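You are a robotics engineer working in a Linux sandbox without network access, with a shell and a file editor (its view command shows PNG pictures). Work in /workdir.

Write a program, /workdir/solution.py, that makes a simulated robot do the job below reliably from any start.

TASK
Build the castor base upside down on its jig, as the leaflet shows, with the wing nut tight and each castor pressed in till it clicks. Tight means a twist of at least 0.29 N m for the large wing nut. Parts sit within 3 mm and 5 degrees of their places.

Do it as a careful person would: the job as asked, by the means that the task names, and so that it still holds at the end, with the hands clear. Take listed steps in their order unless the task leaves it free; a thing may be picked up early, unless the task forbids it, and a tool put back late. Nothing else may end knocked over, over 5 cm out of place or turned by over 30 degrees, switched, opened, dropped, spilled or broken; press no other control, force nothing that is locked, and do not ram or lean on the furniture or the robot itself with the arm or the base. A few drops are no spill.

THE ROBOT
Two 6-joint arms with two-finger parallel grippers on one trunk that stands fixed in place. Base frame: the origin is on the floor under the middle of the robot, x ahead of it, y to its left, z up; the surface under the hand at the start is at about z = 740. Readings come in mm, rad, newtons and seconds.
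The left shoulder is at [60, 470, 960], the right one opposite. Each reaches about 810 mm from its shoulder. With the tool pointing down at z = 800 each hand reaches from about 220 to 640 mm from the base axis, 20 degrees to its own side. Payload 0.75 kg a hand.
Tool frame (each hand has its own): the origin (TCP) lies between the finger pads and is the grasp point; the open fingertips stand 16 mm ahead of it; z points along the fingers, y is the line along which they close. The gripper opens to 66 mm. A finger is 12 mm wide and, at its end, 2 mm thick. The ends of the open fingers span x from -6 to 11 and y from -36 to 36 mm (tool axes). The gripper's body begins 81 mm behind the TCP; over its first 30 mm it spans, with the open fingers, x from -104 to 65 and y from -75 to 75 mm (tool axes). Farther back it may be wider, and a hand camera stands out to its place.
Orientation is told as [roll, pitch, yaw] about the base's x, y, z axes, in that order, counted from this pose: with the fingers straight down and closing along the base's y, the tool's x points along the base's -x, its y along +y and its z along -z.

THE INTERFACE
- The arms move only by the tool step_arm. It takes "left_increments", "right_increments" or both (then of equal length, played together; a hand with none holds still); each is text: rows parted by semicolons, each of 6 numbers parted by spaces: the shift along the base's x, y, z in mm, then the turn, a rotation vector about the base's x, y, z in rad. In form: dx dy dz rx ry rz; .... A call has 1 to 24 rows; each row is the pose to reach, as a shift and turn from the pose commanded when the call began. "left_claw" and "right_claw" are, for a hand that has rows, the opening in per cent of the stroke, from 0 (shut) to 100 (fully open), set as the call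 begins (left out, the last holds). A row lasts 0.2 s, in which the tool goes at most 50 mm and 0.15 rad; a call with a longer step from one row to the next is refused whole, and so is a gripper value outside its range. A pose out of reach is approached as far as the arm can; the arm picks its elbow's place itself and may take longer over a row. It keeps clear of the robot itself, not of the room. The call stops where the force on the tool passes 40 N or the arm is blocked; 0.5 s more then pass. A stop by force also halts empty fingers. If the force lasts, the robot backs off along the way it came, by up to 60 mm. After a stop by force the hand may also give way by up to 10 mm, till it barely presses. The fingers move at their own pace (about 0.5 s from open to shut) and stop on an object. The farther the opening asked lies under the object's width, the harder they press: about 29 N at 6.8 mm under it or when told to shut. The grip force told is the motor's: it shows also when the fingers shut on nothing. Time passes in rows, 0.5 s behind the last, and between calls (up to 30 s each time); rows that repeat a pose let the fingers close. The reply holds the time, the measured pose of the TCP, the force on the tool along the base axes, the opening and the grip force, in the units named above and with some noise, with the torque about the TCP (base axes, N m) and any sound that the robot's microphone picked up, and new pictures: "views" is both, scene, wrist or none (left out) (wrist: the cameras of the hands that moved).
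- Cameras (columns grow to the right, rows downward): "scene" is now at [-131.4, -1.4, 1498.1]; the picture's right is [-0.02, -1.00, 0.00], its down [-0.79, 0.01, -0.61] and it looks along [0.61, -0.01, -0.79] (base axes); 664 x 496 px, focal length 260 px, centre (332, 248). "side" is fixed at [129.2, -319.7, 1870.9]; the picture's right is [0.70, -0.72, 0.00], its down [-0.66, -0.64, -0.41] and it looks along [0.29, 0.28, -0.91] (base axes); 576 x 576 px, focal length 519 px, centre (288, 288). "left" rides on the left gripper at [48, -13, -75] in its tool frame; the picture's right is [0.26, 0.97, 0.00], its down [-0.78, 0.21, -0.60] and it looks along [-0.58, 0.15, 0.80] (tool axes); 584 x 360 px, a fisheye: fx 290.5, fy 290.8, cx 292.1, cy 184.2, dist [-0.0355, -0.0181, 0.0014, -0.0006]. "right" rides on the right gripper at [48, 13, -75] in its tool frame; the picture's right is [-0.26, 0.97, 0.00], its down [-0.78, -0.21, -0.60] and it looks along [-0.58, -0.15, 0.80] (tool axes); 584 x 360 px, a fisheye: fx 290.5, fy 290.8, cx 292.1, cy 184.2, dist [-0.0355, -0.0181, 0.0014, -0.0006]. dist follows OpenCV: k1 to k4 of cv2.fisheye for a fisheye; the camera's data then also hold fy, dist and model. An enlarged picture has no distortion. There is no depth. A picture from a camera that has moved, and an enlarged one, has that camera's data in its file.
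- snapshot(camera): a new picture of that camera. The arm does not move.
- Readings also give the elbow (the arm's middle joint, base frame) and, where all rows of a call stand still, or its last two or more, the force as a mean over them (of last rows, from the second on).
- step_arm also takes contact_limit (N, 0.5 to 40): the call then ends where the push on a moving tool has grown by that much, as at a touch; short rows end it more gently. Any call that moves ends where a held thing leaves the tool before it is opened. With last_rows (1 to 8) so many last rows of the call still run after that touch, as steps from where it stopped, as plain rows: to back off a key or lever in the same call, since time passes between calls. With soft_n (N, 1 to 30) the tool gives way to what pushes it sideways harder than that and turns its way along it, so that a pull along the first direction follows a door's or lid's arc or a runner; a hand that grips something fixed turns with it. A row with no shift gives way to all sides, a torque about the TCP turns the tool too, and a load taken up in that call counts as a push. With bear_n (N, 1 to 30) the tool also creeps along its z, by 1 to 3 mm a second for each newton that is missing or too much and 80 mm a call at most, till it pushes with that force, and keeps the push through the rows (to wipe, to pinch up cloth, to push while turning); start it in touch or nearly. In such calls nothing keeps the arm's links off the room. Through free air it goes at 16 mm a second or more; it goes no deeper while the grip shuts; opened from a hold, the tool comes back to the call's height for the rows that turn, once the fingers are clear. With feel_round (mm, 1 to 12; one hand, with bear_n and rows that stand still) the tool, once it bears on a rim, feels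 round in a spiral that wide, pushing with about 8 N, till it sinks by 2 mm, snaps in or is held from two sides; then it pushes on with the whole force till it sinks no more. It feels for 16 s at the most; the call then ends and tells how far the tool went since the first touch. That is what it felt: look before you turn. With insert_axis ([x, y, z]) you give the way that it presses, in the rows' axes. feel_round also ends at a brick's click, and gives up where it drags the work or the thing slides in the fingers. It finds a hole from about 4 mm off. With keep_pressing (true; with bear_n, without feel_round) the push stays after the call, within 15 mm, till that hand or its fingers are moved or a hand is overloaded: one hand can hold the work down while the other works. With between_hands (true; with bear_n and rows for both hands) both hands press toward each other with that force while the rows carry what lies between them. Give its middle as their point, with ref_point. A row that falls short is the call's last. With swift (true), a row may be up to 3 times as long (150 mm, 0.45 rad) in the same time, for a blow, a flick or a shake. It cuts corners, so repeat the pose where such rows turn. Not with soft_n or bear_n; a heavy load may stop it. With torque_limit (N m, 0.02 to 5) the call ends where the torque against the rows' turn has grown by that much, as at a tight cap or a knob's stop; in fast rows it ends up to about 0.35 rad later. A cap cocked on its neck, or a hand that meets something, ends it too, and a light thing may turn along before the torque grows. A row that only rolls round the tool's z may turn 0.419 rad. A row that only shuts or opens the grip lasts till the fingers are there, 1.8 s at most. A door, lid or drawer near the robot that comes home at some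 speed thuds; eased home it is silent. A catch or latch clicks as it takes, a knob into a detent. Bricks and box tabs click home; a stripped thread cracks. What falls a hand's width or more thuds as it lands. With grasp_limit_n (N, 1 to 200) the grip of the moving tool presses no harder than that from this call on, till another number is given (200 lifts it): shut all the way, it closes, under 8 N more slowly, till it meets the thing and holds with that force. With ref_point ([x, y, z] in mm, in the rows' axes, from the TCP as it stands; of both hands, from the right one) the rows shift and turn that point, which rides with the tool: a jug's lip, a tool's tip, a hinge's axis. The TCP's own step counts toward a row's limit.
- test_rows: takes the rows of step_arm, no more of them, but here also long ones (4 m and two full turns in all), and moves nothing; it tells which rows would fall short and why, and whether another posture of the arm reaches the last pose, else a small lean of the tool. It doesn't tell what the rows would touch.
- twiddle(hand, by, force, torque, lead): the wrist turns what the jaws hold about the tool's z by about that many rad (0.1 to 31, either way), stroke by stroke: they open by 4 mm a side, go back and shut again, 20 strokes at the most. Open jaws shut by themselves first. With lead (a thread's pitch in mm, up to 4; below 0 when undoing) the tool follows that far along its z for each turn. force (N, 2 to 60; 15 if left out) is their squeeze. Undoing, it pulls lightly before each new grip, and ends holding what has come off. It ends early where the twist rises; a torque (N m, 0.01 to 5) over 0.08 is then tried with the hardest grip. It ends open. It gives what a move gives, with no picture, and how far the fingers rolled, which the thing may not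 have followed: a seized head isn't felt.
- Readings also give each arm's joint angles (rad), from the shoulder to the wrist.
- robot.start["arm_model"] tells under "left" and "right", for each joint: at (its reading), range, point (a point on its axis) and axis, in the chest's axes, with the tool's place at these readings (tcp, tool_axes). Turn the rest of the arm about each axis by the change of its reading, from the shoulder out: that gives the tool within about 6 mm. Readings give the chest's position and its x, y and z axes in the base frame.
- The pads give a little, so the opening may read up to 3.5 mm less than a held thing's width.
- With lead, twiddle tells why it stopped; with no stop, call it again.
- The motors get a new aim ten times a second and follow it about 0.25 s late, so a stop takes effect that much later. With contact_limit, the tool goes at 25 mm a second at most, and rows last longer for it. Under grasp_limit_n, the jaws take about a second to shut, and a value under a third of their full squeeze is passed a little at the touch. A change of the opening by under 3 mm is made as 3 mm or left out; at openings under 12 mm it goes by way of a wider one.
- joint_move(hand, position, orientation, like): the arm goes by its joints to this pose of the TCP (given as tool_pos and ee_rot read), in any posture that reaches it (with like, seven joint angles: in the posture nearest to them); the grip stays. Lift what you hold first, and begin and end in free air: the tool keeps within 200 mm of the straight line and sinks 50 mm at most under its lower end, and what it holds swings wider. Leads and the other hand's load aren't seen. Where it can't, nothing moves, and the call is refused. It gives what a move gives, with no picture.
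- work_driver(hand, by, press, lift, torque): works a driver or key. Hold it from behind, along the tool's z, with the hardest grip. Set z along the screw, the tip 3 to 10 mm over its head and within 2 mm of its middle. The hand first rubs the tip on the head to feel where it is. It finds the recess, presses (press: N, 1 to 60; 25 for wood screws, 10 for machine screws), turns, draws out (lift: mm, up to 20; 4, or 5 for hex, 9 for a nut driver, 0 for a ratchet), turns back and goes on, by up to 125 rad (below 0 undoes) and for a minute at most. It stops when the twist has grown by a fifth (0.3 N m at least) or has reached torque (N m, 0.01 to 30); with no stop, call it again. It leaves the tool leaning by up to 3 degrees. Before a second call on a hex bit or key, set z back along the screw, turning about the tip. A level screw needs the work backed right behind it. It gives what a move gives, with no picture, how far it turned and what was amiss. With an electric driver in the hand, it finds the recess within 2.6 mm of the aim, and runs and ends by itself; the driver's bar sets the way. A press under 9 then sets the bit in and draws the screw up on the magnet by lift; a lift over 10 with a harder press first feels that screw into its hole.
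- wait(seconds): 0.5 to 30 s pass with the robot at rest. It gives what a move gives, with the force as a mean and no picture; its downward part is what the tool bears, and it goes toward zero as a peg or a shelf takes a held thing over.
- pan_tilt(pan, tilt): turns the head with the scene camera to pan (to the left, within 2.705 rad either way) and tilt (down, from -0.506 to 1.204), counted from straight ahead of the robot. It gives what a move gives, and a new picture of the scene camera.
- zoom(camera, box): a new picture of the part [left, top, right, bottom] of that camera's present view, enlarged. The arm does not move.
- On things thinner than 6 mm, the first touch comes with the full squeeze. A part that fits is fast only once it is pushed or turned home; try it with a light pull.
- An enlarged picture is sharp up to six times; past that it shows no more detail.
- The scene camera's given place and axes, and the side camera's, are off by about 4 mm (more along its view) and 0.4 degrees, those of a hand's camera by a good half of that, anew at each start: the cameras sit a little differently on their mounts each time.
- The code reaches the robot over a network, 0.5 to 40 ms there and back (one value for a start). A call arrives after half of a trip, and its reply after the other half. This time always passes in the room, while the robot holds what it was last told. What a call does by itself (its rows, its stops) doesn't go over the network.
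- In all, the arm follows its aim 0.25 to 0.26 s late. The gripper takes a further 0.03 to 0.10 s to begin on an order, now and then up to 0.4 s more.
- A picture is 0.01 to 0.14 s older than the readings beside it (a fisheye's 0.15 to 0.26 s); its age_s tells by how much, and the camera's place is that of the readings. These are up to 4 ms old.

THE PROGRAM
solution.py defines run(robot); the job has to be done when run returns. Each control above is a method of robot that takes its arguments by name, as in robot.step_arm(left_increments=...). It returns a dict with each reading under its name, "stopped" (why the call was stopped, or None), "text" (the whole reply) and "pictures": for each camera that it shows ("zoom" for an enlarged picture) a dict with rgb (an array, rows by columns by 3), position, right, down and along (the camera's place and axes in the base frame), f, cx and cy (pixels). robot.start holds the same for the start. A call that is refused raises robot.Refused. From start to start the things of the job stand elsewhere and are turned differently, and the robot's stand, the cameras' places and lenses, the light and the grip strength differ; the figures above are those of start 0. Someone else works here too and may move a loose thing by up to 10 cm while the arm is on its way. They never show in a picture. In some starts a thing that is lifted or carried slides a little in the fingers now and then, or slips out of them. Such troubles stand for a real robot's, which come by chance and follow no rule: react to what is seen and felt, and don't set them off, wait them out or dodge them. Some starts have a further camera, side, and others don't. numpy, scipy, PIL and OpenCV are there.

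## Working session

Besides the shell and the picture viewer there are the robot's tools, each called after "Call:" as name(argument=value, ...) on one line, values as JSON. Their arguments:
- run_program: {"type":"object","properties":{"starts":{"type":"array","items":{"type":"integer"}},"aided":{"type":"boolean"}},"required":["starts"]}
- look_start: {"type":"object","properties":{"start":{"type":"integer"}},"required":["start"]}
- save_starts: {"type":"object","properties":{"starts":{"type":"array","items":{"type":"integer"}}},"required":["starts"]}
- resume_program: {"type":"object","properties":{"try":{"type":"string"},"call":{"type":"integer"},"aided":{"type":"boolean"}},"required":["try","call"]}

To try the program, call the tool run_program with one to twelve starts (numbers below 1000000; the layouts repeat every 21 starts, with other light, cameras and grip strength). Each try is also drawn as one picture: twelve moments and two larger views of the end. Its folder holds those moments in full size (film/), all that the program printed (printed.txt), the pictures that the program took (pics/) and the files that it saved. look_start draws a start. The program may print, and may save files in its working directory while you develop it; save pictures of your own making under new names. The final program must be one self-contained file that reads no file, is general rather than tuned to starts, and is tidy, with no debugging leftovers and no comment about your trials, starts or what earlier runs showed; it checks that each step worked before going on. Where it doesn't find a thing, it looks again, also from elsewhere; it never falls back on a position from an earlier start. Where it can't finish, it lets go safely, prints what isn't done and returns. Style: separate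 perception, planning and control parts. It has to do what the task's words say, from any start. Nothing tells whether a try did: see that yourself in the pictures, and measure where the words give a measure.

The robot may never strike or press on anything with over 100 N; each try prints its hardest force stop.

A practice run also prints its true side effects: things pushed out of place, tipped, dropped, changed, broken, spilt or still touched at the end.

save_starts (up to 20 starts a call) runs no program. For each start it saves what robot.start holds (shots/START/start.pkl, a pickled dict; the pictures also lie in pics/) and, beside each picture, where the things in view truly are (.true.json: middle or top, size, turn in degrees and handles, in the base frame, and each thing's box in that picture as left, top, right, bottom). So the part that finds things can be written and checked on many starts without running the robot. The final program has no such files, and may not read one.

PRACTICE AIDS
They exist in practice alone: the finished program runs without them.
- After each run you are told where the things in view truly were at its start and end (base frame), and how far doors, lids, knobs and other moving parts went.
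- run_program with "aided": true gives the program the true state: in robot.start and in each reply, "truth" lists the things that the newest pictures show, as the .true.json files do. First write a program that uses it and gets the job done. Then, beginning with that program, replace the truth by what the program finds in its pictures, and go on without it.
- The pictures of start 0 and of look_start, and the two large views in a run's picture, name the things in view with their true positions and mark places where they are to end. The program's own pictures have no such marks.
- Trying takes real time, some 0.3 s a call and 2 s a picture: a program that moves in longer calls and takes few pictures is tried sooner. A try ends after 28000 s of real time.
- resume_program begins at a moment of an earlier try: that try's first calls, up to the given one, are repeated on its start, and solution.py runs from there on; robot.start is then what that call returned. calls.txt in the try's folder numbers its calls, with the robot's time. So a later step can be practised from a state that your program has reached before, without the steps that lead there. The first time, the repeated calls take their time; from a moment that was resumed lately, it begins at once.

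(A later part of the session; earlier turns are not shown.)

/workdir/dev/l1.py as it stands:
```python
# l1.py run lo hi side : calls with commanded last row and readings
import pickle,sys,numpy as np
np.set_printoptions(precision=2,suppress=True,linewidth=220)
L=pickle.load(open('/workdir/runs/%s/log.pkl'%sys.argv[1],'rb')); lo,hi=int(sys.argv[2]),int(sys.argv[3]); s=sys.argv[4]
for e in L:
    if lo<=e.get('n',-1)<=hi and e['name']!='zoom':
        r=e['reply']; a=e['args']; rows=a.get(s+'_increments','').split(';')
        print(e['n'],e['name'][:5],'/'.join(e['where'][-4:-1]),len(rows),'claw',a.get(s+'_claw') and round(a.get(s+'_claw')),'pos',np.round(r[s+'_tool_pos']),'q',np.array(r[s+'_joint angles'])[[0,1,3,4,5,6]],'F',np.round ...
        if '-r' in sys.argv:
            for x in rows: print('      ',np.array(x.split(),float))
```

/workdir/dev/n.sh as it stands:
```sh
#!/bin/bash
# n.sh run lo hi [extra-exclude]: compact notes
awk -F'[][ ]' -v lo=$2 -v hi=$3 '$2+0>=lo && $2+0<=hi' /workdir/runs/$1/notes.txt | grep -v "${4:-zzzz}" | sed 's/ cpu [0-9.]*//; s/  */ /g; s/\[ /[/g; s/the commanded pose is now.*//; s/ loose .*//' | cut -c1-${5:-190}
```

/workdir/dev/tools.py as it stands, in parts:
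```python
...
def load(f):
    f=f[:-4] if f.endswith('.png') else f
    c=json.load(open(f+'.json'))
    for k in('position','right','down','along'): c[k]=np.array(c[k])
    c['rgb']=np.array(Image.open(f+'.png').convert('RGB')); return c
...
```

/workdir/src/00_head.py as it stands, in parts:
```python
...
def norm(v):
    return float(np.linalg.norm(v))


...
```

```bash
cd /workdir; cat dev/mk.sh dev/dbg.py dev/store.py; ls dev; ls runs | tail -30; cat dev/m_sat.py
```

```text
#!/bin/bash
# debug build; args = python lines appended (RESUME=..., UNTIL=...)
cd /workdir; (cat src/*.py dev/store.py dev/dbg.py; for a in "$@"; do echo "$a"; done) > solution.py; python3 -m py_compile solution.py && echo built
LOG=[]
class Proxy:
    def __init__(s,robot,n=0): s._r=robot; s.start=robot.start; s.Refused=robot.Refused; s.n=n; s.t=robot.start.get('t',0); Proxy.me=s; s.last={}; s.peak=0
    def __getattr__(s,name):
        if name.startswith('_'): raise AttributeError(name)
        def call(**k):
            try: r=getattr(s._r,name)(**k)
            except s.Refused as e: LOG.append(dict(name=name,args=k,refused=str(e))); note('REFUSED',name,str(e)[:200]); raise
            s.n+=1; s.t=r.get('t',s.t)
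            keep={a:b for a,b in r.items() if a not in('pictures','arm_model')}
            if 'left_tool_pos' in r: s.last=keep
            if r.get('stopped'): note('STOP',r['stopped'])
            if r.get('heard'): note('HEARD',r['heard'])
            LOG.append(dict(name=name,args=k,reply=keep,n=s.n,where=[f.name for f in traceback.extract_stack() if f.name not in('hook','<lambda>')][-9:-2])); return r
        return call
def note(*a):
    line='[%d %.0fs] '%(Proxy.me.n,Proxy.me.t)+' '.join(('%.2f'%x if isinstance(x,(float,np.floating)) else str(x)) for x in a)
    with open('notes.txt','a') as f: f.write(line+'\n')
def hooked(owner,name):
    def deco(f):
        old=owner[name] if isinstance(owner,dict) else getattr(owner,name)
        def hook(*a,**k): return f(old,*a,**k)
        if isinstance(owner,dict): owner[name]=hook
        else: setattr(owner,name,hook)
    return deco
def force(arm): return np.array(Proxy.me.last[arm.side+'_ft_force'])
DEPTH=[0]; SEEN=[]
@hooked(globals(),'locate')
def _(old,view,shape,poses,spread,covers,reach):
    b=old(view,shape,poses,spread,covers,reach); SEEN.append((b or Body(poses[0],shape=shape),bool(b),poses[0])); return b
def watch(name):
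    @hooked(Observer,name)
    def _(old,o,view,*a):
        top=not DEPTH[0]; n=Proxy.me.n; t=time.process_time()
        if top: os.makedirs('o',exist_ok=True); store((o,view,a),'o/%04d_%s.pkl'%(n,name)); SEEN.clear()
        DEPTH[0]+=1
        try: r=old(o,view,*a)
        finally: DEPTH[0]-=1
        if top:
            if name in('overview','close_view'):
                sc=o.scene; bodies=sc.loose+sc.assembly()+sc.fixtures; im=overlay(view,bodies)
                note(name,'cpu %.1f'%(time.process_time()-t),'turned %.1f'%(sc.turned/DEG),'fitted',len(sc.fitted),'missing',{s.name:c for s,c in sc.missing().items() if c},'loose',[(b.shape.name[:4],*b.centre.round().astype(int).tolist()) for b in sc.loose])
            else:
                view.__dict__.setdefault('found',[]).extend(b for b,_,_ in SEEN)
                if name=='find_nut' and r is not None: view.found.append(Body(o.scene.hub.pose@o.scene.fitted[NUT,0],shape=NUT))
                im=overlay(view,view.found)
                note('   ',name,*['%s %s s%.2f n%d d%s'%(b.shape.name,'' if ok else 'LOST',b.support,b.seen,difference(b.pose,g)*U) for b,ok,g in SEEN],'' if name not in('find_nut','seated_slot') else r,'cpu %.1f'%(time.process_time()-t))
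                del_found=view.found
            os.makedirs('s',exist_ok=True); cv2.imwrite('s/%04d.jpg'%n,im[...,::-1],[1,88])
        return r
for _n in 'overview close_view refine find_load find_leg find_support seated_slot find_released find_nut'.split(): watch(_n)
@hooked(Job,'step')
def _(old,j):
    os.makedirs('st',exist_ok=True); store(j,'st/%04d.pkl'%Proxy.me.n); pickle.dump(LOG,open('log.pkl','wb'))
    if UNTIL(j): raise KeyboardInterrupt
    try: return old(j)
    except Trouble as e: note('TROUBLE',type(e).__name__,str(e),[f.name for f in traceback.extract_tb(e.__traceback__) if f.name!='hook'][2:]); raise
@hooked(Calibration,'solve')
def _(old,c):
    r=old(c); note('cal',r,c.hub.pose[:3,3]); return r
@hooked(Worker,'carry_out')
def _(old,w,m): note('MOVE',m.arm.side,m.body.shape.name,m.body.centre,'cost %.1f'%m.cost,'staging' if m.staging else ''); old(w,m)
@hooked(Worker,'grasp')
def _(old,w,arm,body,k):
    tool=body.pose@GRIPS[body.shape].poses[k]
    try: old(w,arm,body,k)
    finally: note('  grasp',k,'tilt %.0f'%(180-lean(arm.pose)/DEG),'q',np.array2string(arm.q,precision=2),'miss',difference(tool,arm.pose)*U,'width %.1f of %.1f'%(arm.opening,GRIPS[body.shape].widths[k]),'F',force(arm))
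@hooked(Worker,'release')
def _(old,w,arm,e):
    note('  release',e[:3,3],'off',difference(arm.pose@arm.load.held,e)*U,'tilt %.0f'%(180-lean(arm.pose)/DEG),'q',np.array2string(arm.q,precision=2),'F',force(arm)); return old(w,arm,e)
@hooked(Insertion,'look')
def _(old,s,*a,**k): r=old(s,*a,**k); note('  look miss',s.miss,'rot',difference(s.arm.pose,s.tool(0))[3:]*57.3,'F',force(s.arm),'w %.1f'%s.arm.opening,'m %.0f'%s.arm.margin(s.arm.pose,s.mouth)); return r
@hooked(Arm,'press')
def _(old,arm,goal,point,f):
    try: old(arm,goal,point,f)
    finally: note('  press',f,'tip',apply(arm.pose,point)-apply(goal,point),'rot',difference(arm.pose,goal)[3:]*57.3,'F',force(arm))
@hooked(Worker,'turn_hub')
def _(old,w,a):
    t=w.scene.turned; note('TURN %.0f'%(a/DEG)); old(w,a); note('  turned %.1f -> %.1f'%(wrap(w.scene.turned-t)/DEG,w.scene.turned/DEG))
@hooked(Spanner,'stroke')
def _(old,s,slowly):
    r=old(s,slowly); note('  stroke',slowly,r); return r
@hooked(Scene,'adopt')
def _(old,s,b,slot): note('FITTED',b.shape.name,slot); old(s,b,slot)
RESUME=None; UNTIL=lambda j:False
@hooked(Job,'__init__')
def _(old,j,rig):
    if RESUME: j.__dict__.update(fetch(RESUME,Proxy.me).__dict__); AFTER(j)
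    else: old(j,rig)
@hooked(Rig,'__init__')
def _(old,r,robot):
    if not RESUME: old(r,robot)
AFTER=lambda j:None
_run=run
def run(robot):
    try: _run(Proxy(robot,int(RESUME[-8:-4]) if RESUME else 0))
    except KeyboardInterrupt: pass
    except Exception: print(traceback.format_exc()[-900:]); note(traceback.format_exc())
    finally: pickle.dump(LOG,open('log.pkl','wb')); note('END')
import pickle,time,zlib,traceback,io,os
np.set_printoptions(precision=1,suppress=True,linewidth=200)
SHAPES=dict({s.name:s for s in(HUB,LEG,DISC,WASHER,NUT,BUSH,CASTOR,RACK,PEG_BOARD,STAND,LEAFLET)},jig=JIG,bushed=BUSHED_LEG,f1=FINGERS[1],f2=FINGERS[-1])
SHAPE_IDS={id(s):k for k,s in SHAPES.items()}
U=np.array([1,1,1,57.3,57.3,57.3])
def _vget(v):
    d=dict(v.__dict__,tensors={})
    if '_png' not in v.__dict__: v._png=cv2.imencode('.png',np.ascontiguousarray(v.rgb),[cv2.IMWRITE_PNG_COMPRESSION,1])[1]
    d['_png']=v._png; d.pop('rgb'); return d
def _vset(v,d): v.__dict__.update(d); v.rgb=cv2.imdecode(d['_png'],1)
View.__getstate__=_vget; View.__setstate__=_vset
class _P(pickle.Pickler):
    def persistent_id(s,o):
        if isinstance(o,Shape): return ('shape',SHAPE_IDS[id(o)])
        if isinstance(o,type) and globals().get(o.__name__) is o and o.__module__==View.__module__: return ('class',o.__name__)
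        if type(o).__name__ in('Proxy','Fake'): return ('robot','')
class _L(pickle.Unpickler):
    def persistent_load(s,p): return SHAPES[p[1]] if p[0]=='shape' else globals()[p[1]] if p[0]=='class' else s.robot
def store(o,f):
    b=io.BytesIO(); _P(b,4).dump(o); open(f,'wb').write(zlib.compress(b.getvalue(),1))
def fetch(f,robot=None):
    l=_L(io.BytesIO(zlib.decompress(open(f,'rb').read()))); l.robot=robot; return l.load()
def overlay(view,bodies,covers=()):
    im=view.rgb.copy()
    for b in bodies:
        pl,tg,_=visible_edges(view,b,[*bodies,*covers])
        if not len(pl): continue
        px,n,_=edge_pixels(view,b,pl,tg); o,t=match_edges(view,px,n,1.)
        for p,tt in zip(px,t): cv2.circle(im,(int(round(p[0])),int(round(p[1]))),1,(0,255,0) if tt>.4 else (255,0,0),-1)
    return im
all.sh
base.py
c1.py
cal.pkl
cam0.pkl
castor0.pkl
d1.py
d2.py
d3.py
d4.py
d5.py
dbg.py
dbg_old.py
e_1.py
e_10.py
e_11.py
e_12.py
e_13.py
e_2.py
e_3.py
e_4.py
e_5.py
e_6.py
e_7.py
e_8.py
e_9.py
e_cal.py
e_cal2.py
e_fric.py
e_jit.py
e_model.py
e_survey.py
first0.pkl
first1.pkl
first10.pkl
first11.pkl
first12.pkl
first13.pkl
first14.pkl
first15.pkl
first16.pkl
first17.pkl
first18.pkl
first19.pkl
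first2.pkl
first3.pkl
first4.pkl
first5.pkl
first6.pkl
first7.pkl
first8.pkl
first9.pkl
h1.py
k1.py
l1.py
leg.pkl
lib.py
m_cal.py
m_castor.py
m_err.py
m_finger.py
m_fric.py
m_grip.py
m_hub.py
m_hub2.py
m_j2.py
m_joint.py
m_k.py
m_leaf.py
m_leg.py
m_play.py
m_rack.py
m_rack2.py
m_sat.py
m_small.py
mk.sh
mock.py
mosaic.py
n.sh
old_kin.py
p1.py
scene0.pkl
scene1.pkl
scene10.pkl
scene11.pkl
scene12.pkl
scene13.pkl
scene14.pkl
scene15.pkl
scene16.pkl
scene17.pkl
scene18.pkl
scene19.pkl
scene2.pkl
scene3.pkl
scene4.pkl
scene5.pkl
scene6.pkl
scene7.pkl
scene8.pkl
scene9.pkl
sim.py
six.py
store.py
stuck.py
t.py
t1.py
t2.py
tools.py
truth.py
v1.py
xb.py
013_start0
014_start0
015_start0
016_start0
017_start0
018_start0
019_start0
020_start0
021_start0
022_start0
023_start0
024_start0
025_start10
025_start11
025_start12
025_start13
025_start14
025_start15
025_start16
025_start17
025_start18
025_start19
026_start0
026_start2
027_start0
028_start0
029_start21
029_start26
029_start28
029_start37
from m_joint import *
np.set_printoptions(precision=2,suppress=True,linewidth=220,formatter={'float':lambda x:'%5.2f'%x})
for run in sys.argv[1:]:
    S=series(run); rows=[]
    for s in S:
        if s['rows'] is None: continue
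        J=s['ch'].jacobian(s['q1']); tau=J[:3].T@s['F']/1000+J[3:].T@s['T']
        _,el,wr,tcp=s['ch'].links(s['q1']); r=[norm((p-s['ch'].shoulder)[:2]) for p in(el,wr,tcp)]
        rows.append((s['n'],s['a'][0],tau[1],(s['a1']-s['q1'])[1]/DEG,(s['q1']-s['q0'])[1]/DEG,r,s['w'],s['where'][-4:-2],tau[2],(s['a1']-s['q1'])[2]/DEG))
    print(run)
    for side in 'lr':
        R=[r for r in rows if r[1]==side]
        for r in sorted(R,key=lambda r:r[3])[:7]: print('  %4d %s tau1 %.1f e1 %.2f dq %.2f'%r[:5],np.round(r[5]).astype(int),r[6],r[7],'tau2 %.1f e2 %.2f'%r[8:])
        print('   max tau',[(round(r[2],1),round(r[3],1),int(r[5][2])) for r in sorted(R,key=lambda r:-r[2])[:5]])
```

```bash
cd /workdir; cat dev/mock.py; ls shots | head -50
```

```text
# ideal-execution simulation of Job on the saved first surveys
import lib
from lib import *
import traceback
np.set_printoptions(precision=1,suppress=True,linewidth=170)
SH={s.name:s for s in(LEG,DISC,WASHER,NUT,BUSH,CASTOR,RACK,PEG_BOARD,STAND,LEAFLET)}
class Fake:
    class Refused(Exception): pass
    def __init__(s,n):
        s.start=pickle.load(open(f'/workdir/shots/{n}/start.pkl','rb')); s.t=0; s.calls=0; s.pics=0
        s.ch={a:Chain(s.start['arm_model'][a],s.start['chest position']) for a in('left','right')}
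        s.cmd={a:frame(Rotation.from_euler('xyz',s.start[a+'_ee_rot']).as_matrix()@DOWN,s.start[a+'_tool_pos']) for a in s.ch}
        s.open={a:66. for a in s.ch}; s.width=0; s.heard=None; s.lag=0
    def reply(s):
        r=dict(stopped=None,text='')
        for a,T in s.cmd.items():
            q=s.ch[a].angles(T); q=q-s.ch[a].jacobian(q)[2]*Arm.GIVE; q[5]-=s.lag*s.ch[a].signs[5]; T=s.ch[a].reading(q)
            r[a+'_ee_rot']=Rotation.from_matrix(T[:3,:3]@DOWN).as_euler('xyz'); r[a+'_tool_pos']=T[:3,3]; r[a+'_joint angles']=np.insert(q,2,0); r[a+'_grip_width']=s.open[a]
        if s.heard: r['heard']=s.heard; s.heard=None
        s.calls+=1; return r
    def joint_move(s,hand,position,orientation,like):
        s.cmd[hand]=frame(Rotation.from_euler('xyz',orientation).as_matrix()@DOWN,position); s.t+=1; return s.reply()
    def step_arm(s,**k):
        for a in s.ch:
            if a+'_increments' in k:
                rows=np.array([r.split() for r in k[a+'_increments'].split(';')],float); assert len(rows)<=24
                P=[s.cmd[a]]+[stepped(s.cmd[a],r) for r in rows]
                for x,y in zip(P,P[1:]):
                    d=difference(y,x); roll=norm(d[:3])<.01 and norm(np.cross(d[3:],x[:3,2]))<1e-3
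                    if norm(d[:3])>50 or norm(d[3:])>(.419 if roll else .15): raise s.Refused(str(d))
                s.cmd[a]=P[-1]; s.t+=.2*len(rows)+.5
                if a+'_claw' in k: s.open[a]=k[a+'_claw']*.66 or s.width
        return s.reply()
def simulate(n,verbose):
    F=pickle.load(open(f'/workdir/dev/first{n}.pkl','rb')); robot=Fake(n); log=[]
    def say(*a):
        log.append(a)
        if verbose: print('  %4.0f'%robot.t,*a)
    Arm.PLAY=np.ones(6)*1e-6
    def picture(arm,points=None): robot.pics+=1; robot.t+=.3
    Arm.picture=picture; Rig.head_view=lambda r:None; lib.find_hub=lambda v:Body(F['hub'],shape=HUB); Worker.calibrate=lambda w:None
    def overview(o,v):
        sc=o.scene; robot.t+=5
        if sc.top is None: sc.top=F['top']; sc.tall=F['tall'].astype(np.float32); sc.ground=F['ground'].astype(np.float32); sc.loose=[Body(p,shape=SH[k]) for k,p in F['loose']]; sc.fixtures=[Body(p,shape=SH[k]) for k,p in F['fix']]
    Observer.overview=overview; Observer.refine=lambda o,v,b:True; Observer.find_released=lambda o,v,b:True; Observer.find_load=lambda o,v,t,l:None
    Observer.find_hub=lambda o,v,p,c=():p; Observer.find_leg=lambda o,v,p,s,c=(),d=0:p
    H=[7.]
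    def find_nut(o,v): H[0]-=.75; return H[0]
    Observer.find_nut=find_nut
    def wrap_(cls,name,f):
        old=ORIG.setdefault((cls,name),getattr(cls,name)); setattr(cls,name,lambda *a,**k:f(old,*a,**k))
    def stroke(old,s,slowly): robot.lag=.12 if H[0]<0 else 0; r=old(s,slowly); robot.lag=0; return r
    wrap_(Spanner,'stroke',stroke)
    def grasp(old,w,arm,body,k):
        robot.width=GRIPS[body.shape].widths[k]; old(w,arm,body,k); say('grasp',arm.side,body.shape.name,body.centre,'tilt %.0f'%(180-lean(arm.pose)/DEG),arm.q,'crowd',Space(w.scene).crowding(arm.pose[None],hand_points(arm.chain,GRIPS[body.shape].openings[k])))
    wrap_(Worker,'grasp',grasp)
    def release(old,w,arm,e): say('release' if w.scene.slot_near(Body(e,shape=arm.load.shape)) is not None else 'stage',e[:3,3],'tilt %.0f'%(180-lean(arm.pose)/DEG),arm.q); return old(w,arm,e)
    wrap_(Worker,'release',release)
    def turn_hub(old,w,a): robot.width=0; t=w.scene.turned; old(w,a); say('turn','%.0f of %.0f -> %.0f'%(wrap(w.scene.turned-t)/DEG,a/DEG,w.scene.turned/DEG))
    wrap_(Worker,'turn_hub',turn_hub)
    def tighten(old,w): robot.width=33; old(w); say('tight')
    wrap_(Worker,'tighten',tighten)
    def press(old,s): robot.heard=None; s.arm.line(s.tool(2)); return True
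    wrap_(Insertion,'press',press)
    def carry(old,j,move,shape):
        if move is None:
            sc,pl=j.scene,j.planner; sp=Space(sc); seats=pl.seats(shape)[1] if sc.empty(shape) else None
            print('  empty',[round(wrap(heading(sc.hub.pose[:,0])+k*72*DEG)/DEG) for k in sc.empty(shape)],'hub',sc.centre,'finish',[pl.seating_costs(sp,a,shape,seats)[0].min().round(1) for a in pl.arms])
            for b in [b for b in sc.loose if b.shape is shape]:
                print('  ',b.centre,'up',b.pose[2,:3],'yaw %.0f'%(heading(b.pose[:,0])/DEG),'take',[c.min().round(1) for c in pl.taking_costs(b,pl.arms).values()],'alone',[c.min().round(1) for c in pl.taking_costs(b,pl.arms,sc.loose).values()],'on',[o.shape.name for o in sc.lying_on(b)],'stg',len(pl.staging(b).poses),pl.staging(b).values.min().round(1))
            pickle.dump(dict(hub=sc.hub.pose,fitted={(k[0].name,k[1]):p for k,p in sc.fitted.items()},loose=[(b.shape.name,b.pose) for b in sc.loose]),open(f'/tmp/stuck{n}.pkl','wb'))
        return old(j,move,shape)
    wrap_(Job,'carry_out',carry)
    def travel(old,w,arm,pose,opening=None,rest=0):
        try: old(w,arm,pose,opening,rest)
        except Trouble:
            sp=Space(w.scene); q=arm.chain.solve(pose); pts=arm.points(opening or 0); print('  travel',arm.side,[f.name for f in traceback.extract_stack()[-7:-2] if f.name!='<lambda>'],arm.q,q,arm.pose[:3,3],pose[:3,3],[sp.clearance(arm.chain.forward(sp.climb(arm.chain,x,pts)[-1]),pts).round() for x in(arm.q,q)]); raise
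    wrap_(Worker,'travel',travel)
    t0=time.time(); job=Job(Rig(robot)); Job.TROUBLES=1; job.run()
    c=lambda k:sum(a[0]==k for a in log)
    print(n,job.undone()[:1] or 'ok','t %.0f cpu %.0f calls %d pics %d stage %d turns %d'%(robot.t,time.time()-t0,robot.calls,robot.pics,c('stage'),c('turn')),flush=True)
ORIG={}
if __name__=='__main__':
    for n in sys.argv[1:]:
        if n!='-v':
            try: simulate(int(n),'-v' in sys.argv)
            except Exception: print(n,traceback.format_exc()[-700:])
0
1
10
11
12
13
14
15
16
17
18
19
2
3
4
5
6
7
8
9
```

```bash
cd /workdir; cat > dev/p2.py <<'E'
import lib
from lib import *
for n in range(20):
    F=pickle.load(open(f'/workdir/dev/first{n}.pkl','rb'))
    S=[np.array([60,470]),np.array([60,-470])]
    d=[p for k,p in F['loose'] if 'disc' in k][0]
    h=F['hub'][:2,3]
    print(n,'hub',h.round(),[int(norm(h-s)) for s in S],'disc',d[:3,3].round(),'up',d[2,:3].round(2),[int(norm(d[:2,3]-s)) for s in S], 'dist hub',int(norm(d[:2,3]-h)))
E
cd dev; OMP_NUM_THREADS=1 python3 p2.py; cd ..; cat dev/m_joint.py; dev/n.sh 029_start26 330 420 "zzz" 200 | head -60
```

```text
0 hub [500.  15.] [632, 654] disc [ 671. -270.  740.] up [ 0. -0.  1.] [959, 643] dist hub 332
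1 hub [500. -85.] [708, 584] disc [ 627. -339.  739.] up [ 0. -0.  1.] [987, 581] dist hub 283
2 hub [495. -35.] [666, 615] disc [ 699. -330.  740.] up [0. 0. 1.] [1023, 654] dist hub 358
3 hub [550. -35.] [703, 655] disc [ 732. -326.  740.] up [ 0. -0.  1.] [1042, 687] dist hub 343
4 hub [550. -35.] [703, 655] disc [ 684. -312.  740.] up [ 0.   -0.01  1.  ] [1000, 643] dist hub 307
5 hub [558.  15.] [674, 694] disc [ 772. -291.  740.] up [0. 0. 1.] [1042, 734] dist hub 373
6 hub [508.  15.] [638, 659] disc [ 673. -251.  740.] up [ 0. -0.  1.] [946, 651] dist hub 313
7 hub [500. -85.] [708, 584] disc [ 726. -481.  740.] up [ 0. -0.  1.] [1160, 665] dist hub 455
8 hub [500.  15.] [632, 654] disc [ 657. -201.  740.] up [ 0. -0.  1.] [897, 654] dist hub 266
9 hub [500.  15.] [632, 654] disc [ 663. -197.  740.] up [0. 0. 1.] [899, 662] dist hub 267
10 hub [498. -85.] [707, 583] disc [ 645. -322.  740.] up [ 0. -0.  1.] [984, 603] dist hub 279
11 hub [ 498. -135.] [746, 551] disc [ 730. -463.  739.] up [ 0. -0.  1.] [1148, 670] dist hub 401
12 hub [500. -85.] [708, 584] disc [ 666. -351.  740.] up [ 0. -0.  1.] [1020, 617] dist hub 313
13 hub [556.  15.] [672, 693] disc [ 718. -297.  739.] up [ 0. -0.  1.] [1010, 680] dist hub 351
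14 hub [495. -85.] [705, 580] disc [ 664. -411.  740.] up [-0. -0.  1.] [1068, 606] dist hub 367
15 hub [500.  15.] [632, 654] disc [ 656. -202.  740.] up [-0. -0.  1.] [898, 653] dist hub 267
16 hub [500. -35.] [669, 618] disc [ 678. -377.  740.] up [ 0. -0.  1.] [1048, 625] dist hub 385
17 hub [500. -85.] [708, 584] disc [ 699. -400.  740.] up [ 0. -0.  1.] [1079, 642] dist hub 372
18 hub [550. -35.] [703, 655] disc [ 745. -326.  740.] up [-0. -0.  1.] [1050, 700] dist hub 350
19 hub [500.  15.] [632, 654] disc [ 656. -261.  740.] up [ 0. -0.  1.] [943, 631] dist hub 317
from lib import *
def series(run):
    L=pickle.load(open(f'/workdir/runs/{run}/log.pkl','rb')); st=pickle.load(open('/workdir/shots/0/start.pkl','rb'))
    ch={a:Chain(st['arm_model'][a],st['chest position']) for a in('left','right')}; cmd={a:None for a in ch}; out=[]; prev={}
    for e in L:
        if 'reply' not in e or 'left_tool_pos' not in e['reply']: continue
        r,k=e['reply'],e['args']
        for a in ch:
            q=ch[a].angles(frame(Rotation.from_euler('xyz',r[a+'_ee_rot']).as_matrix()@DOWN,r[a+'_tool_pos']))
            old=cmd[a]; rows=None
            if e['name']=='joint_move' and k['hand']==a: cmd[a]=frame(Rotation.from_euler('xyz',k['orientation']).as_matrix()@DOWN,k['position'])
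            elif a+'_increments' in k and cmd[a] is not None:
                R=np.array([x.split() for x in k[a+'_increments'].split(';')],float); rows=ch[a].angles(np.array([stepped(old,x) for x in R])); cmd[a]=stepped(old,R[-1])
                if r['stopped']: cmd[a]=None
            if cmd[a] is not None and old is not None and a in prev:
                out.append(dict(n=e['n'],t=r['t'],a=a,a0=ch[a].angles(old),a1=ch[a].angles(cmd[a]),rows=rows,q0=prev[a],q1=q,where=e['where'],F=np.array(r[a+'_ft_force']),T=np.array(r[a+'_torque']),raw=np.array(r[a+'_joint angles'])[Chain.JOINTS],ch=ch[a],w=r[a+'_grip_width']))
            prev[a]=q
    return out
if __name__=='__main__':
    np.set_printoptions(precision=2,suppress=True,linewidth=220,formatter={'float':lambda x:'%5.2f'%x})
    lo,hi=int(sys.argv[2]),int(sys.argv[3])
    for s in series(sys.argv[1]):
        if lo<=s['n']<=hi and s['rows'] is not None: print(s['n'],s['where'][-3][:5],'da',(s['a1']-s['a0'])/DEG,'dq',(s['q1']-s['q0'])/DEG,'e',(s['a1']-s['q1'])/DEG)
[331 364s] find_load leg s0.76 n283 d[-0.1 -0. 0. -0.1 0.1 -0. ] 
[331 364s] find_support hub s0.65 n260 d[0.1 -0.2 0.3 -0. -0.1 -0.1] 
[331 364s] look miss [-0.3 0.5 44.6] rot [-0.2 0.3 0.2] F [-2.9 2.1 -1.6] w 31.9 m 151
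[337 368s] find_load leg s0.74 n283 d[0. 0. -0. -0. -0. 0.] 
[337 368s] find_support hub s0.66 n270 d[-0.1 -0. -0.2 -0.1 -0. 0. ] 
[337 368s] look miss [-1. 1.1 44.1] rot [0.4 0. -0.2] F [-2. 1.4 -2.8] w 31.9 m 149
[343 372s] find_load leg s0.75 n283 d[0. -0. -0. -0. -0. -0.] 
[343 372s] find_support hub s0.65 n260 d[0.1 -0. 0.3 -0. 0. 0.1] 
[343 372s] look miss [-0.2 0. 44.4] rot [0.1 -0.2 0.1] F [-0.6 -1.1 -1. ] w 31.9 m 151
[345 373s] find_load leg s0.80 n283 d[-0. 0.1 -0. -0.1 -0. -0. ] 
[345 373s] find_support hub s0.67 n283 d[-0. 0.2 -0.2 0.1 0. 0.1] 
[345 373s] look miss [0.3 0.3 30.4] rot [0.1 -0.2 0. ] F [0. -0.1 0.3] w 31.9 m 133
[346 375s] release [502.9 123.1 762.6] off [0.6 0.5 -0.1 0.1 -0.1 -0.1] tilt 4 q [0.67 0.97 0.89 0.02 1.25 -0.49] F [-2.5 2.8 11.9]
[350 380s] find_released leg s0.84 n330 d[-1.2 1.4 0.4 0.2 0.2 -0.1] 
[350 380s] seated_slot hub s0.79 n569 d[-1.8 1.1 -0.1 0.2 0.5 -0.4] 3
[350 380s] FITTED leg 3
[350 380s] MOVE right clamp disc [761.2 -298.8 747.7] cost 3.9 
[353 388s] refine clamp disc s0.76 n340 d[-1.3 1.1 1.2 0.3 0. 0. ] 
[353 388s] seated_slot None
[359 394s] grasp 424 tilt 47 q [0.17 1.17 0.81 0.66 0.41 -0.74] miss [-0.7 0.1 -2.5 0.7 -0.6 0. ] width 38.3 of 40.0 F [-6.5 -1.1 1.3]
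[361 397s] STOP stopped in row 6 (right hand): the force on the tool passed its limit at 40 N (the readings are from after the stop); 
[361 397s] TROUBLE Stopped the right arm stopped: stopped in row 6 (right hand): the force on the tool passed its limit at 40 N (the readings are from after the stop); 
[365 400s] TROUBLE Trouble there is no free place for the clamp disc ['recover', 'put_down']
[366 404s] TROUBLE Trouble there is no free place for the clamp disc ['recover', 'put_down']
[367 407s] STOP stopped in row 2 (right hand): the force on the tool passed its limit at 40 N (the readings are from after the stop); 
[367 407s] TROUBLE Stopped the right arm stopped: stopped in row 2 (right hand): the force on the tool passed its limit at 40 N (the readings are from after the stop); 
[370 413s] STOP stopped in row 2 (right hand): the arm was blocked; 
[373 418s] STOP stopped in row 5 (right hand): the arm was blocked; 
[373 418s] END
```

```bash
cd /workdir/dev; export OMP_NUM_THREADS=1; python3 l1.py 029_start26 357 373 right -r | cut -c1-260; python3 m_joint.py 029_start26 352 373; python3 m_sat.py 029_start26 029_start28 029_start37 029_start21
```

```text
357 step_ reach/settle/follow 1 claw None pos [ 760. -307.  768.] q [ 0.16  1.17  0.81  0.65  0.4  -0.73] F [-5. -0.  1.] w 57.0 
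       [-0.23  1.9   1.94 -0.   -0.    0.01]
358 step_ reach/settle/follow 1 claw None pos [ 760. -305.  771.] q [ 0.16  1.17  0.81  0.66  0.41 -0.74] F [-1. -0.  1.] w 57.0 
       [ 0.6   1.13  1.81  0.   -0.   -0.  ]
359 step_ _/grasp/grip 2 claw 0.0 pos [ 760. -304.  771.] q [ 0.17  1.17  0.81  0.66  0.41 -0.73] F [-6. -1.  1.] w 38.3 
       [0. 0. 0. 0. 0. 0.]
       [0. 0. 0. 0. 0. 0.]
360 step_ lift/trace/follow 4 claw None pos [ 754. -304.  772.] q [ 0.17  1.15  0.83  0.61  0.44 -0.69] F [ 19.   2. -11.] w 38.6 
       [ 0.99 -0.09 14.1   0.   -0.01 -0.  ]
       [ 0.82 -0.3  19.13  0.   -0.01  0.  ]
       [ 0.41 -0.26 28.18  0.   -0.01  0.  ]
       [-0.25 -0.   42.27  0.01 -0.01  0.  ]
361 step_ sight/travel/follow 16 claw None pos [ 720. -242.  772.] q [ 0.28  1.11  0.85  0.35  0.52 -0.34] F [-9. -3.  0.] w 38.6 stopped in row 6 (right hand): the force on the to
       [-5.49 -0.24 -6.48 -0.01  0.03  0.01]
       [-16.74  35.65  10.95   0.     0.06   0.01]
       [-29.27  68.2   28.66   0.01   0.07   0.02]
       [-43.21  98.86  46.8    0.01   0.09   0.01]
       [-59.53 127.12  52.34   0.01   0.12  -0.  ]
       [-76.79 153.41  54.35   0.01   0.14  -0.02]
       [-94.37 178.07  57.36   0.     0.16  -0.04]
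       [-112.16  201.28   61.51   -0.      0.17   -0.07]
       [-130.12  223.26   66.91   -0.      0.17   -0.1 ]
       [-148.25  244.22   73.64    0.      0.16   -0.13]
       [-166.82  264.13   77.52    0.01    0.14   -0.16]
       [-187.55  281.38   51.18   -0.01    0.15   -0.19]
       [-207.31  299.27   45.64   -0.01    0.13   -0.23]
       [-227.43  316.91   41.74    0.01    0.1    -0.25]
       [-227.43  316.91   41.74    0.01    0.1    -0.25]
       [-227.43  316.91   41.74    0.01    0.1    -0.25]
362 step_ step/recover/follow 2 claw None pos [ 712. -249.  772.] q [ 0.28  1.1   0.85  0.31  0.6  -0.31] F [ 21.   6. -13.] w 38.6 
       [-2.02  0.14 31.28  0.   -0.    0.  ]
       [-0.    1.51 63.34  0.01 -0.02  0.01]
363 joint _/step/recover 1 claw None pos [ 709. -249.  771.] q [ 0.28  1.09  0.88  0.34  0.58 -0.34] F [11.  2. -3.] w 38.6 
       []
364 step_ recover/relax/follow 1 claw None pos [ 709. -249.  772.] q [ 0.28  1.09  0.88  0.34  0.57 -0.34] F [ 6.  2. -3.] w 38.6 
       []
365 step_ step/recover/grip 1 claw None pos [ 709. -249.  772.] q [ 0.28  1.09  0.88  0.34  0.57 -0.34] F [ 6.  1. -3.] w 38.6 
       []
366 step_ step/recover/follow 2 claw None pos [ 697. -250.  773.] q [ 0.28  1.06  0.91  0.32  0.63 -0.31] F [ 28.   8. -14.] w 38.6 
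       [-4.75  0.03 30.    0.01 -0.01  0.  ]
       [-2.56  1.48 61.17  0.01 -0.02  0.01]
367 step_ step/recover/follow 2 claw None pos [ 686. -251.  772.] q [ 0.28  1.04  0.93  0.31  0.68 -0.31] F [-2. -2. -0.] w 38.6 stopped in row 2 (right hand): the force on the to
       [-14.32  -3.17 -32.33  -0.02   0.07   0.  ]
       [-12.    -1.48  -2.65  -0.01   0.05   0.01]
368 step_ stand_down/recover/follow 2 claw None pos [ 674. -254.  773.] q [ 0.28  1.03  0.94  0.28  0.75 -0.29] F [ 19.   6. -13.] w 38.6 
       [-2.14 -0.08 30.96  0.   -0.    0.  ]
       [ 0.27  1.33 62.46  0.01 -0.02  0.01]
369 joint run/stand_down/recover 1 claw None pos [ 672. -254.  773.] q [ 0.28  1.01  0.97  0.3   0.73 -0.3 ] F [ 8.  1. -1.] w 38.6 
       []
370 step_ stand_down/recover/follow 2 claw None pos [ 657. -255.  773.] q [ 0.28  1.    0.98  0.3   0.81 -0.3 ] F [-1. -0. -2.] w 38.6 stopped in row 2 (right hand): the arm was blocked
       [-0.66  1.34 38.95  0.02 -0.02  0.  ]
       [-2.18  1.32 66.74  0.02 -0.02  0.01]
371 step_ stand_down/recover/follow 3 claw None pos [ 641. -254.  782.] q [ 0.29  0.98  0.97  0.27  0.92 -0.26] F [ 16.   4. -15.] w 38.6 
       [ 2.19  0.9  31.71  0.01 -0.02  0.  ]
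       [ 1.    1.08 52.19  0.01 -0.02  0.  ]
       [-0.18  1.28 72.68  0.01 -0.02  0.01]
372 joint run/stand_down/recover 1 claw None pos [ 639. -254.  780.] q [ 0.28  0.97  0.99  0.29  0.9  -0.27] F [11.  3. -2.] w 38.6 
       []
373 step_ put_down/travel/follow 18 claw None pos [ 616. -262.  783.] q [ 0.28  0.96  0.99  0.29  1.04 -0.3 ] F [ 0. -1. -1.] w 38.6 stopped in row 5 (right hand): the arm was blocked
       [-0.52  1.48 33.78  0.02 -0.02  0.01]
       [-1.8   1.36 58.32  0.02 -0.02  0.01]
       [-3.12  1.41 82.85  0.02 -0.02  0.01]
       [ -7.42 -24.89  95.92  -0.02  -0.05   0.12]
       [-10.38 -48.67 114.03  -0.06  -0.09   0.21]
       [-15.09 -72.15 131.5   -0.09  -0.13   0.31]
       [-22.39 -95.28 125.29  -0.13  -0.13   0.42]
       [ -30.93 -117.68  119.39   -0.16   -0.13    0.52]
       [ -40.69 -139.89  113.65   -0.18   -0.13    0.62]
       [ -51.57 -160.32  108.51   -0.2    -0.13    0.73]
       [ -63.49 -179.96  103.67   -0.21   -0.13    0.83]
       [ -76.4  -198.66   99.16   -0.21   -0.14    0.94]
       [ -95.61 -215.8    61.79   -0.17   -0.08    1.05]
       [-114.83 -231.55   40.18   -0.12   -0.07    1.16]
       [-135.79 -246.25   20.2    -0.07   -0.06    1.26]
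       [-133.68 -246.07   16.85   -0.08   -0.06    1.26]
       [-133.68 -246.07   16.85   -0.08   -0.06    1.26]
       [-133.68 -246.07   16.85   -0.08   -0.06    1.26]
352 trave da [24.28 68.04 -32.47 58.27 -73.22 -72.59] dq [24.57 67.92 -32.81 55.14 -72.49 -69.46] e [ 0.00 -1.18  0.39  2.78 -0.83 -2.59]
354 trave da [ 1.90 11.63 -23.08 -22.00  7.33 25.17] dq [ 1.85 12.33 -24.03 -20.81  7.55 24.01] e [ 0.06 -1.88  1.34  1.59 -1.05 -1.42]
355 trace da [-0.24  3.57 -1.14  3.77 -2.75 -4.18] dq [-0.21  3.45 -1.20  4.10 -2.00 -4.70] e [ 0.02 -1.77  1.39  1.26 -1.79 -0.90]
356 settl da [ 0.28 -0.38  0.08 -2.78  1.03  2.94] dq [ 0.00  0.02 -0.02 -2.07  0.06  2.25] e [ 0.30 -2.16  1.49  0.55 -0.82 -0.22]
357 settl da [ 0.12 -0.18  0.03  0.17  0.13 -0.59] dq [ 0.11  0.05 -0.20 -1.45  0.42  1.17] e [ 0.31 -2.39  1.73  2.17 -1.11 -1.97]
358 settl da [ 0.08 -0.07 -0.09  0.23 -0.10  0.08] dq [ 0.07 -0.08 -0.27  0.42  0.27 -0.66] e [ 0.32 -2.38  1.91  1.97 -1.48 -1.23]
359 grasp da [ 0.00  0.00  0.00  0.00  0.00  0.00] dq [ 0.04 -0.03  0.04  0.05 -0.03  0.20] e [ 0.28 -2.35  1.87  1.92 -1.45 -1.43]
360 trace da [-0.09 -4.87  1.60 -3.36  2.43  3.82] dq [ 0.01 -1.11  1.06 -2.64  2.01  2.49] e [ 0.17 -6.11  2.41  1.20 -1.03 -0.09]
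364 relax da [-0.21  0.15 -0.13  0.15 -0.14 -0.18] dq [ 0.01  0.02 -0.02  0.00 -0.00  0.01] e [ 0.18 -0.50 -0.58 -0.02  0.10  0.36]
365 recov da [ 0.00  0.00  0.00  0.00  0.00  0.00] dq [-0.10  0.00 -0.00  0.11 -0.00 -0.09] e [ 0.28 -0.51 -0.57 -0.13  0.11  0.46]
366 recov da [ 0.03 -6.80  1.97 -0.72  3.32  1.26] dq [ 0.12 -1.52  1.61 -1.20  3.03  1.40] e [ 0.06 -7.23 -0.22  0.64  0.60  0.47]
029_start26
   192 l tau1 2.2 e1 -2.95 dq -1.95 [284 573 559] 32.1 ['lift', 'trace'] tau2 0.9 e2 -0.38
    78 l tau1 -0.4 e1 -2.75 dq -8.76 [262 556 577] 57.0 ['look_from', 'travel'] tau2 -2.4 e2 0.64
   210 l tau1 1.7 e1 -2.74 dq -0.03 [263 550 568] 32.1 ['line', 'trace'] tau2 0.7 e2 -0.47
   238 l tau1 2.2 e1 -2.64 dq -0.16 [279 574 568] 32.1 ['line', 'trace'] tau2 0.9 e2 -0.84
   263 l tau1 -0.1 e1 -2.51 dq -1.48 [271 550 542] 0.0 ['line', 'trace'] tau2 -2.1 e2 0.54
    85 l tau1 -0.2 e1 -2.44 dq -4.86 [278 575 575] 50.2 ['look_from', 'travel'] tau2 -1.5 e2 0.07
   104 l tau1 -0.7 e1 -2.34 dq -9.39 [261 555 576] 57.0 ['look_from', 'travel'] tau2 -2.5 e2 0.12
   max tau [(np.float64(2.6), np.float64(-0.4), 576), (np.float64(2.6), np.float64(-2.2), 477), (np.float64(2.3), np.float64(-1.2), 575), (np.float64(2.2), np.float64(-3.0), 559), (np.float64(2.2), np.float64(-1.5), 568)]
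   366 r tau1 3.6 e1 -7.23 dq -1.52 [291 567 674] 38.6 ['step', 'recover'] tau2 -3.1 e2 -0.22
   360 r tau1 3.7 e1 -6.11 dq -1.11 [298 574 713] 38.6 ['lift', 'trace'] tau2 -0.7 e2 2.41
   183 r tau1 -1.0 e1 -3.66 dq -5.48 [273 567 583] 50.0 ['look_from', 'travel'] tau2 -2.7 e2 2.06
   182 r tau1 -0.5 e1 -3.26 dq -2.25 [285 571 590] 0.0 ['line', 'trace'] tau2 -2.4 e2 1.58
   112 r tau1 -0.1 e1 -2.70 dq -5.48 [273 568 584] 49.7 ['look_from', 'travel'] tau2 -2.3 e2 0.37
   111 r tau1 -0.1 e1 -2.51 dq -2.76 [285 573 593] 0.0 ['line', 'trace'] tau2 -2.1 e2 0.11
   180 r tau1 -0.0 e1 -2.50 dq -1.06 [233 478 532] 0.0 ['line', 'trace'] tau2 -1.6 e2 1.23
   max tau [(np.float64(3.7), np.float64(-6.1), 712), (np.float64(3.6), np.float64(-7.2), 674), (np.float64(1.6), np.float64(-0.5), 613), (np.float64(0.5), np.float64(-1.2), 538), (np.float64(0.2), np.float64(-2.3), 611)]
029_start28
   649 l tau1 2.5 e1 -3.38 dq 0.05 [283 577 642] 33.8 ['line', 'trace'] tau2 1.2 e2 0.12
   623 l tau1 1.5 e1 -3.00 dq 0.03 [283 577 645] 33.8 ['line', 'trace'] tau2 -0.7 e2 -0.02
   668 l tau1 2.4 e1 -2.92 dq -0.11 [283 577 645] 33.8 ['line', 'trace'] tau2 1.0 e2 -0.74
   650 l tau1 0.5 e1 -2.92 dq -0.70 [281 575 643] 33.8 ['line', 'trace'] tau2 -1.8 e2 0.25
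   661 l tau1 1.0 e1 -2.85 dq -0.57 [281 576 646] 33.8 ['line', 'trace'] tau2 -0.7 e2 -0.33
   499 l tau1 2.0 e1 -2.84 dq -0.10 [282 576 644] 33.8 ['line', 'trace'] tau2 0.8 e2 -0.76
   182 l tau1 2.8 e1 -2.83 dq -0.22 [274 567 635] 33.8 ['line', 'trace'] tau2 1.4 e2 -0.80
   max tau [(np.float64(3.3), np.float64(-2.7), 643), (np.float64(3.3), np.float64(-2.5), 644), (np.float64(2.9), np.float64(-2.7), 635), (np.float64(2.9), np.float64(-2.6), 633), (np.float64(2.8), np.float64(-2.8), 634)]
   797 r tau1 3.8 e1 -3.16 dq -2.01 [290 574 658] 39.5 ['lift', 'trace'] tau2 2.0 e2 -0.91
   762 r tau1 0.9 e1 -2.74 dq -2.66 [292 577 714] 38.4 ['lift', 'trace'] tau2 -0.7 e2 0.07
   798 r tau1 1.6 e1 -2.62 dq -22.34 [231 504 583] 39.5 ['sight', 'travel'] tau2 -1.1 e2 -0.26
  1255 r tau1 1.4 e1 -2.61 dq -2.72 [287 573 537] 44.5 ['lift', 'trace'] tau2 0.5 e2 -0.48
   779 r tau1 2.3 e1 -2.60 dq -2.29 [280 566 644] 38.8 ['lift', 'trace'] tau2 1.0 e2 -0.79
  1247 r tau1 -0.6 e1 -2.59 dq -2.36 [286 575 538] 64.2 ['reach', 'travel'] tau2 -2.3 e2 0.60
  1107 r tau1 1.0 e1 -2.47 dq -2.37 [276 562 554] 23.9 ['lift', 'trace'] tau2 0.4 e2 -0.52
   max tau [(np.float64(3.8), np.float64(-3.2), 658), (np.float64(2.3), np.float64(-2.6), 643), (np.float64(2.2), np.float64(-1.1), 582), (np.float64(2.0), np.float64(-1.4), 585), (np.float64(1.8), np.float64(-0.5), 582)]
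029_start37
   438 l tau1 2.7 e1 -2.91 dq -2.03 [292 582 640] 33.2 ['lift', 'trace'] tau2 1.2 e2 -0.85
   262 l tau1 2.4 e1 -2.63 dq -0.13 [263 547 595] 32.0 ['line', 'trace'] tau2 0.7 e2 -0.99
   427 l tau1 0.2 e1 -2.51 dq -2.11 [278 559 577] 0.0 ['line', 'trace'] tau2 -1.7 e2 0.05
   237 l tau1 1.6 e1 -2.45 dq -0.07 [256 531 596] 32.0 ['line', 'trace'] tau2 -0.1 e2 -1.05
   348 l tau1 1.8 e1 -2.42 dq -0.30 [270 561 605] 34.0 ['line', 'trace'] tau2 0.4 e2 -1.68
   152 l tau1 -1.1 e1 -2.41 dq -2.94 [288 576 587] 0.0 ['line', 'trace'] tau2 -2.6 e2 0.18
   277 l tau1 1.5 e1 -2.39 dq -0.14 [272 565 600] 32.0 ['line', 'trace'] tau2 0.3 e2 -0.95
   max tau [(np.float64(2.7), np.float64(-1.2), 599), (np.float64(2.7), np.float64(-2.9), 639), (np.float64(2.5), np.float64(-1.2), 608), (np.float64(2.4), np.float64(-2.4), 603), (np.float64(2.4), np.float64(-1.0), 597)]
   565 r tau1 2.3 e1 -2.95 dq -2.24 [290 578 674] 3.8 ['lift', 'trace'] tau2 1.0 e2 0.04
   509 r tau1 3.6 e1 -2.94 dq -2.05 [283 566 620] 39.2 ['lift', 'trace'] tau2 1.6 e2 -1.05
   499 r tau1 0.5 e1 -2.71 dq -10.46 [250 508 613] 55.6 ['look_from', 'travel'] tau2 -1.3 e2 0.42
   586 r tau1 0.3 e1 -2.67 dq 0.01 [269 563 622] 21.4 ['line', 'trace'] tau2 -1.6 e2 0.46
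  1186 r tau1 1.7 e1 -2.64 dq -2.74 [269 538 610] 44.6 ['lift', 'trace'] tau2 0.8 e2 -0.52
  1144 r tau1 2.0 e1 -2.62 dq -2.24 [279 563 655] 38.4 ['lift', 'trace'] tau2 0.7 e2 -0.64
   526 r tau1 -0.0 e1 -2.60 dq -10.27 [240 531 596] 58.0 ['look_from', 'travel'] tau2 -1.8 e2 0.60
   max tau [(np.float64(3.6), np.float64(-2.9), 620), (np.float64(3.2), np.float64(-1.4), 620), (np.float64(2.4), np.float64(-1.0), 615), (np.float64(2.4), np.float64(-2.5), 705), (np.float64(2.3), np.float64(-3.0), 673)]
029_start21
   313 l tau1 2.1 e1 -2.94 dq -1.93 [293 586 600] 34.0 ['lift', 'trace'] tau2 0.3 e2 -0.31
   300 l tau1 -1.0 e1 -2.78 dq -2.92 [288 579 585] 0.0 ['line', 'trace'] tau2 -2.6 e2 0.83
   301 l tau1 1.8 e1 -2.71 dq -3.90 [280 579 585] 49.6 ['look_from', 'travel'] tau2 0.9 e2 0.20
   294 l tau1 -0.2 e1 -2.70 dq -5.31 [280 577 592] 57.0 ['look_from', 'travel'] tau2 -1.8 e2 0.69
   125 l tau1 -0.6 e1 -2.68 dq -3.34 [289 581 585] 0.0 ['line', 'trace'] tau2 -2.4 e2 0.62
   235 l tau1 2.4 e1 -2.66 dq -0.39 [238 517 558] 34.0 ['line', 'trace'] tau2 1.1 e2 -0.51
   209 l tau1 2.0 e1 -2.60 dq -0.19 [239 517 562] 34.0 ['line', 'trace'] tau2 0.7 e2 -0.87
   max tau [(np.float64(2.4), np.float64(-2.7), 558), (np.float64(2.3), np.float64(-1.5), 602), (np.float64(2.3), np.float64(-1.0), 630), (np.float64(2.3), np.float64(-2.3), 559), (np.float64(2.3), np.float64(-2.3), 476)]
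   844 r tau1 1.2 e1 -3.65 dq -3.19 [281 580 570] 50.0 ['look_from', 'travel'] tau2 0.3 e2 2.78
   799 r tau1 1.8 e1 -3.56 dq 0.09 [292 582 718] 23.3 ['line', 'trace'] tau2 0.8 e2 2.23
   813 r tau1 1.6 e1 -3.28 dq -0.65 [288 580 716] 23.3 ['step', 'recover'] tau2 0.7 e2 1.90
   800 r tau1 0.5 e1 -3.27 dq -0.58 [291 581 715] 23.3 ['line', 'trace'] tau2 -1.1 e2 2.25
   774 r tau1 1.6 e1 -3.23 dq -0.42 [291 581 716] 23.3 ['line', 'trace'] tau2 0.5 e2 1.77
   765 r tau1 1.1 e1 -3.22 dq -0.06 [292 582 714] 23.3 ['line', 'trace'] tau2 -0.7 e2 2.23
   723 r tau1 0.9 e1 -3.19 dq -5.64 [234 526 522] 41.8 ['look_from', 'travel'] tau2 0.3 e2 2.19
   max tau [(np.float64(3.1), np.float64(-1.2), 652), (np.float64(3.0), np.float64(-1.2), 651), (np.float64(2.9), np.float64(-1.3), 652), (np.float64(2.7), np.float64(-3.0), 717), (np.float64(2.7), np.float64(-1.1), 653)]
```

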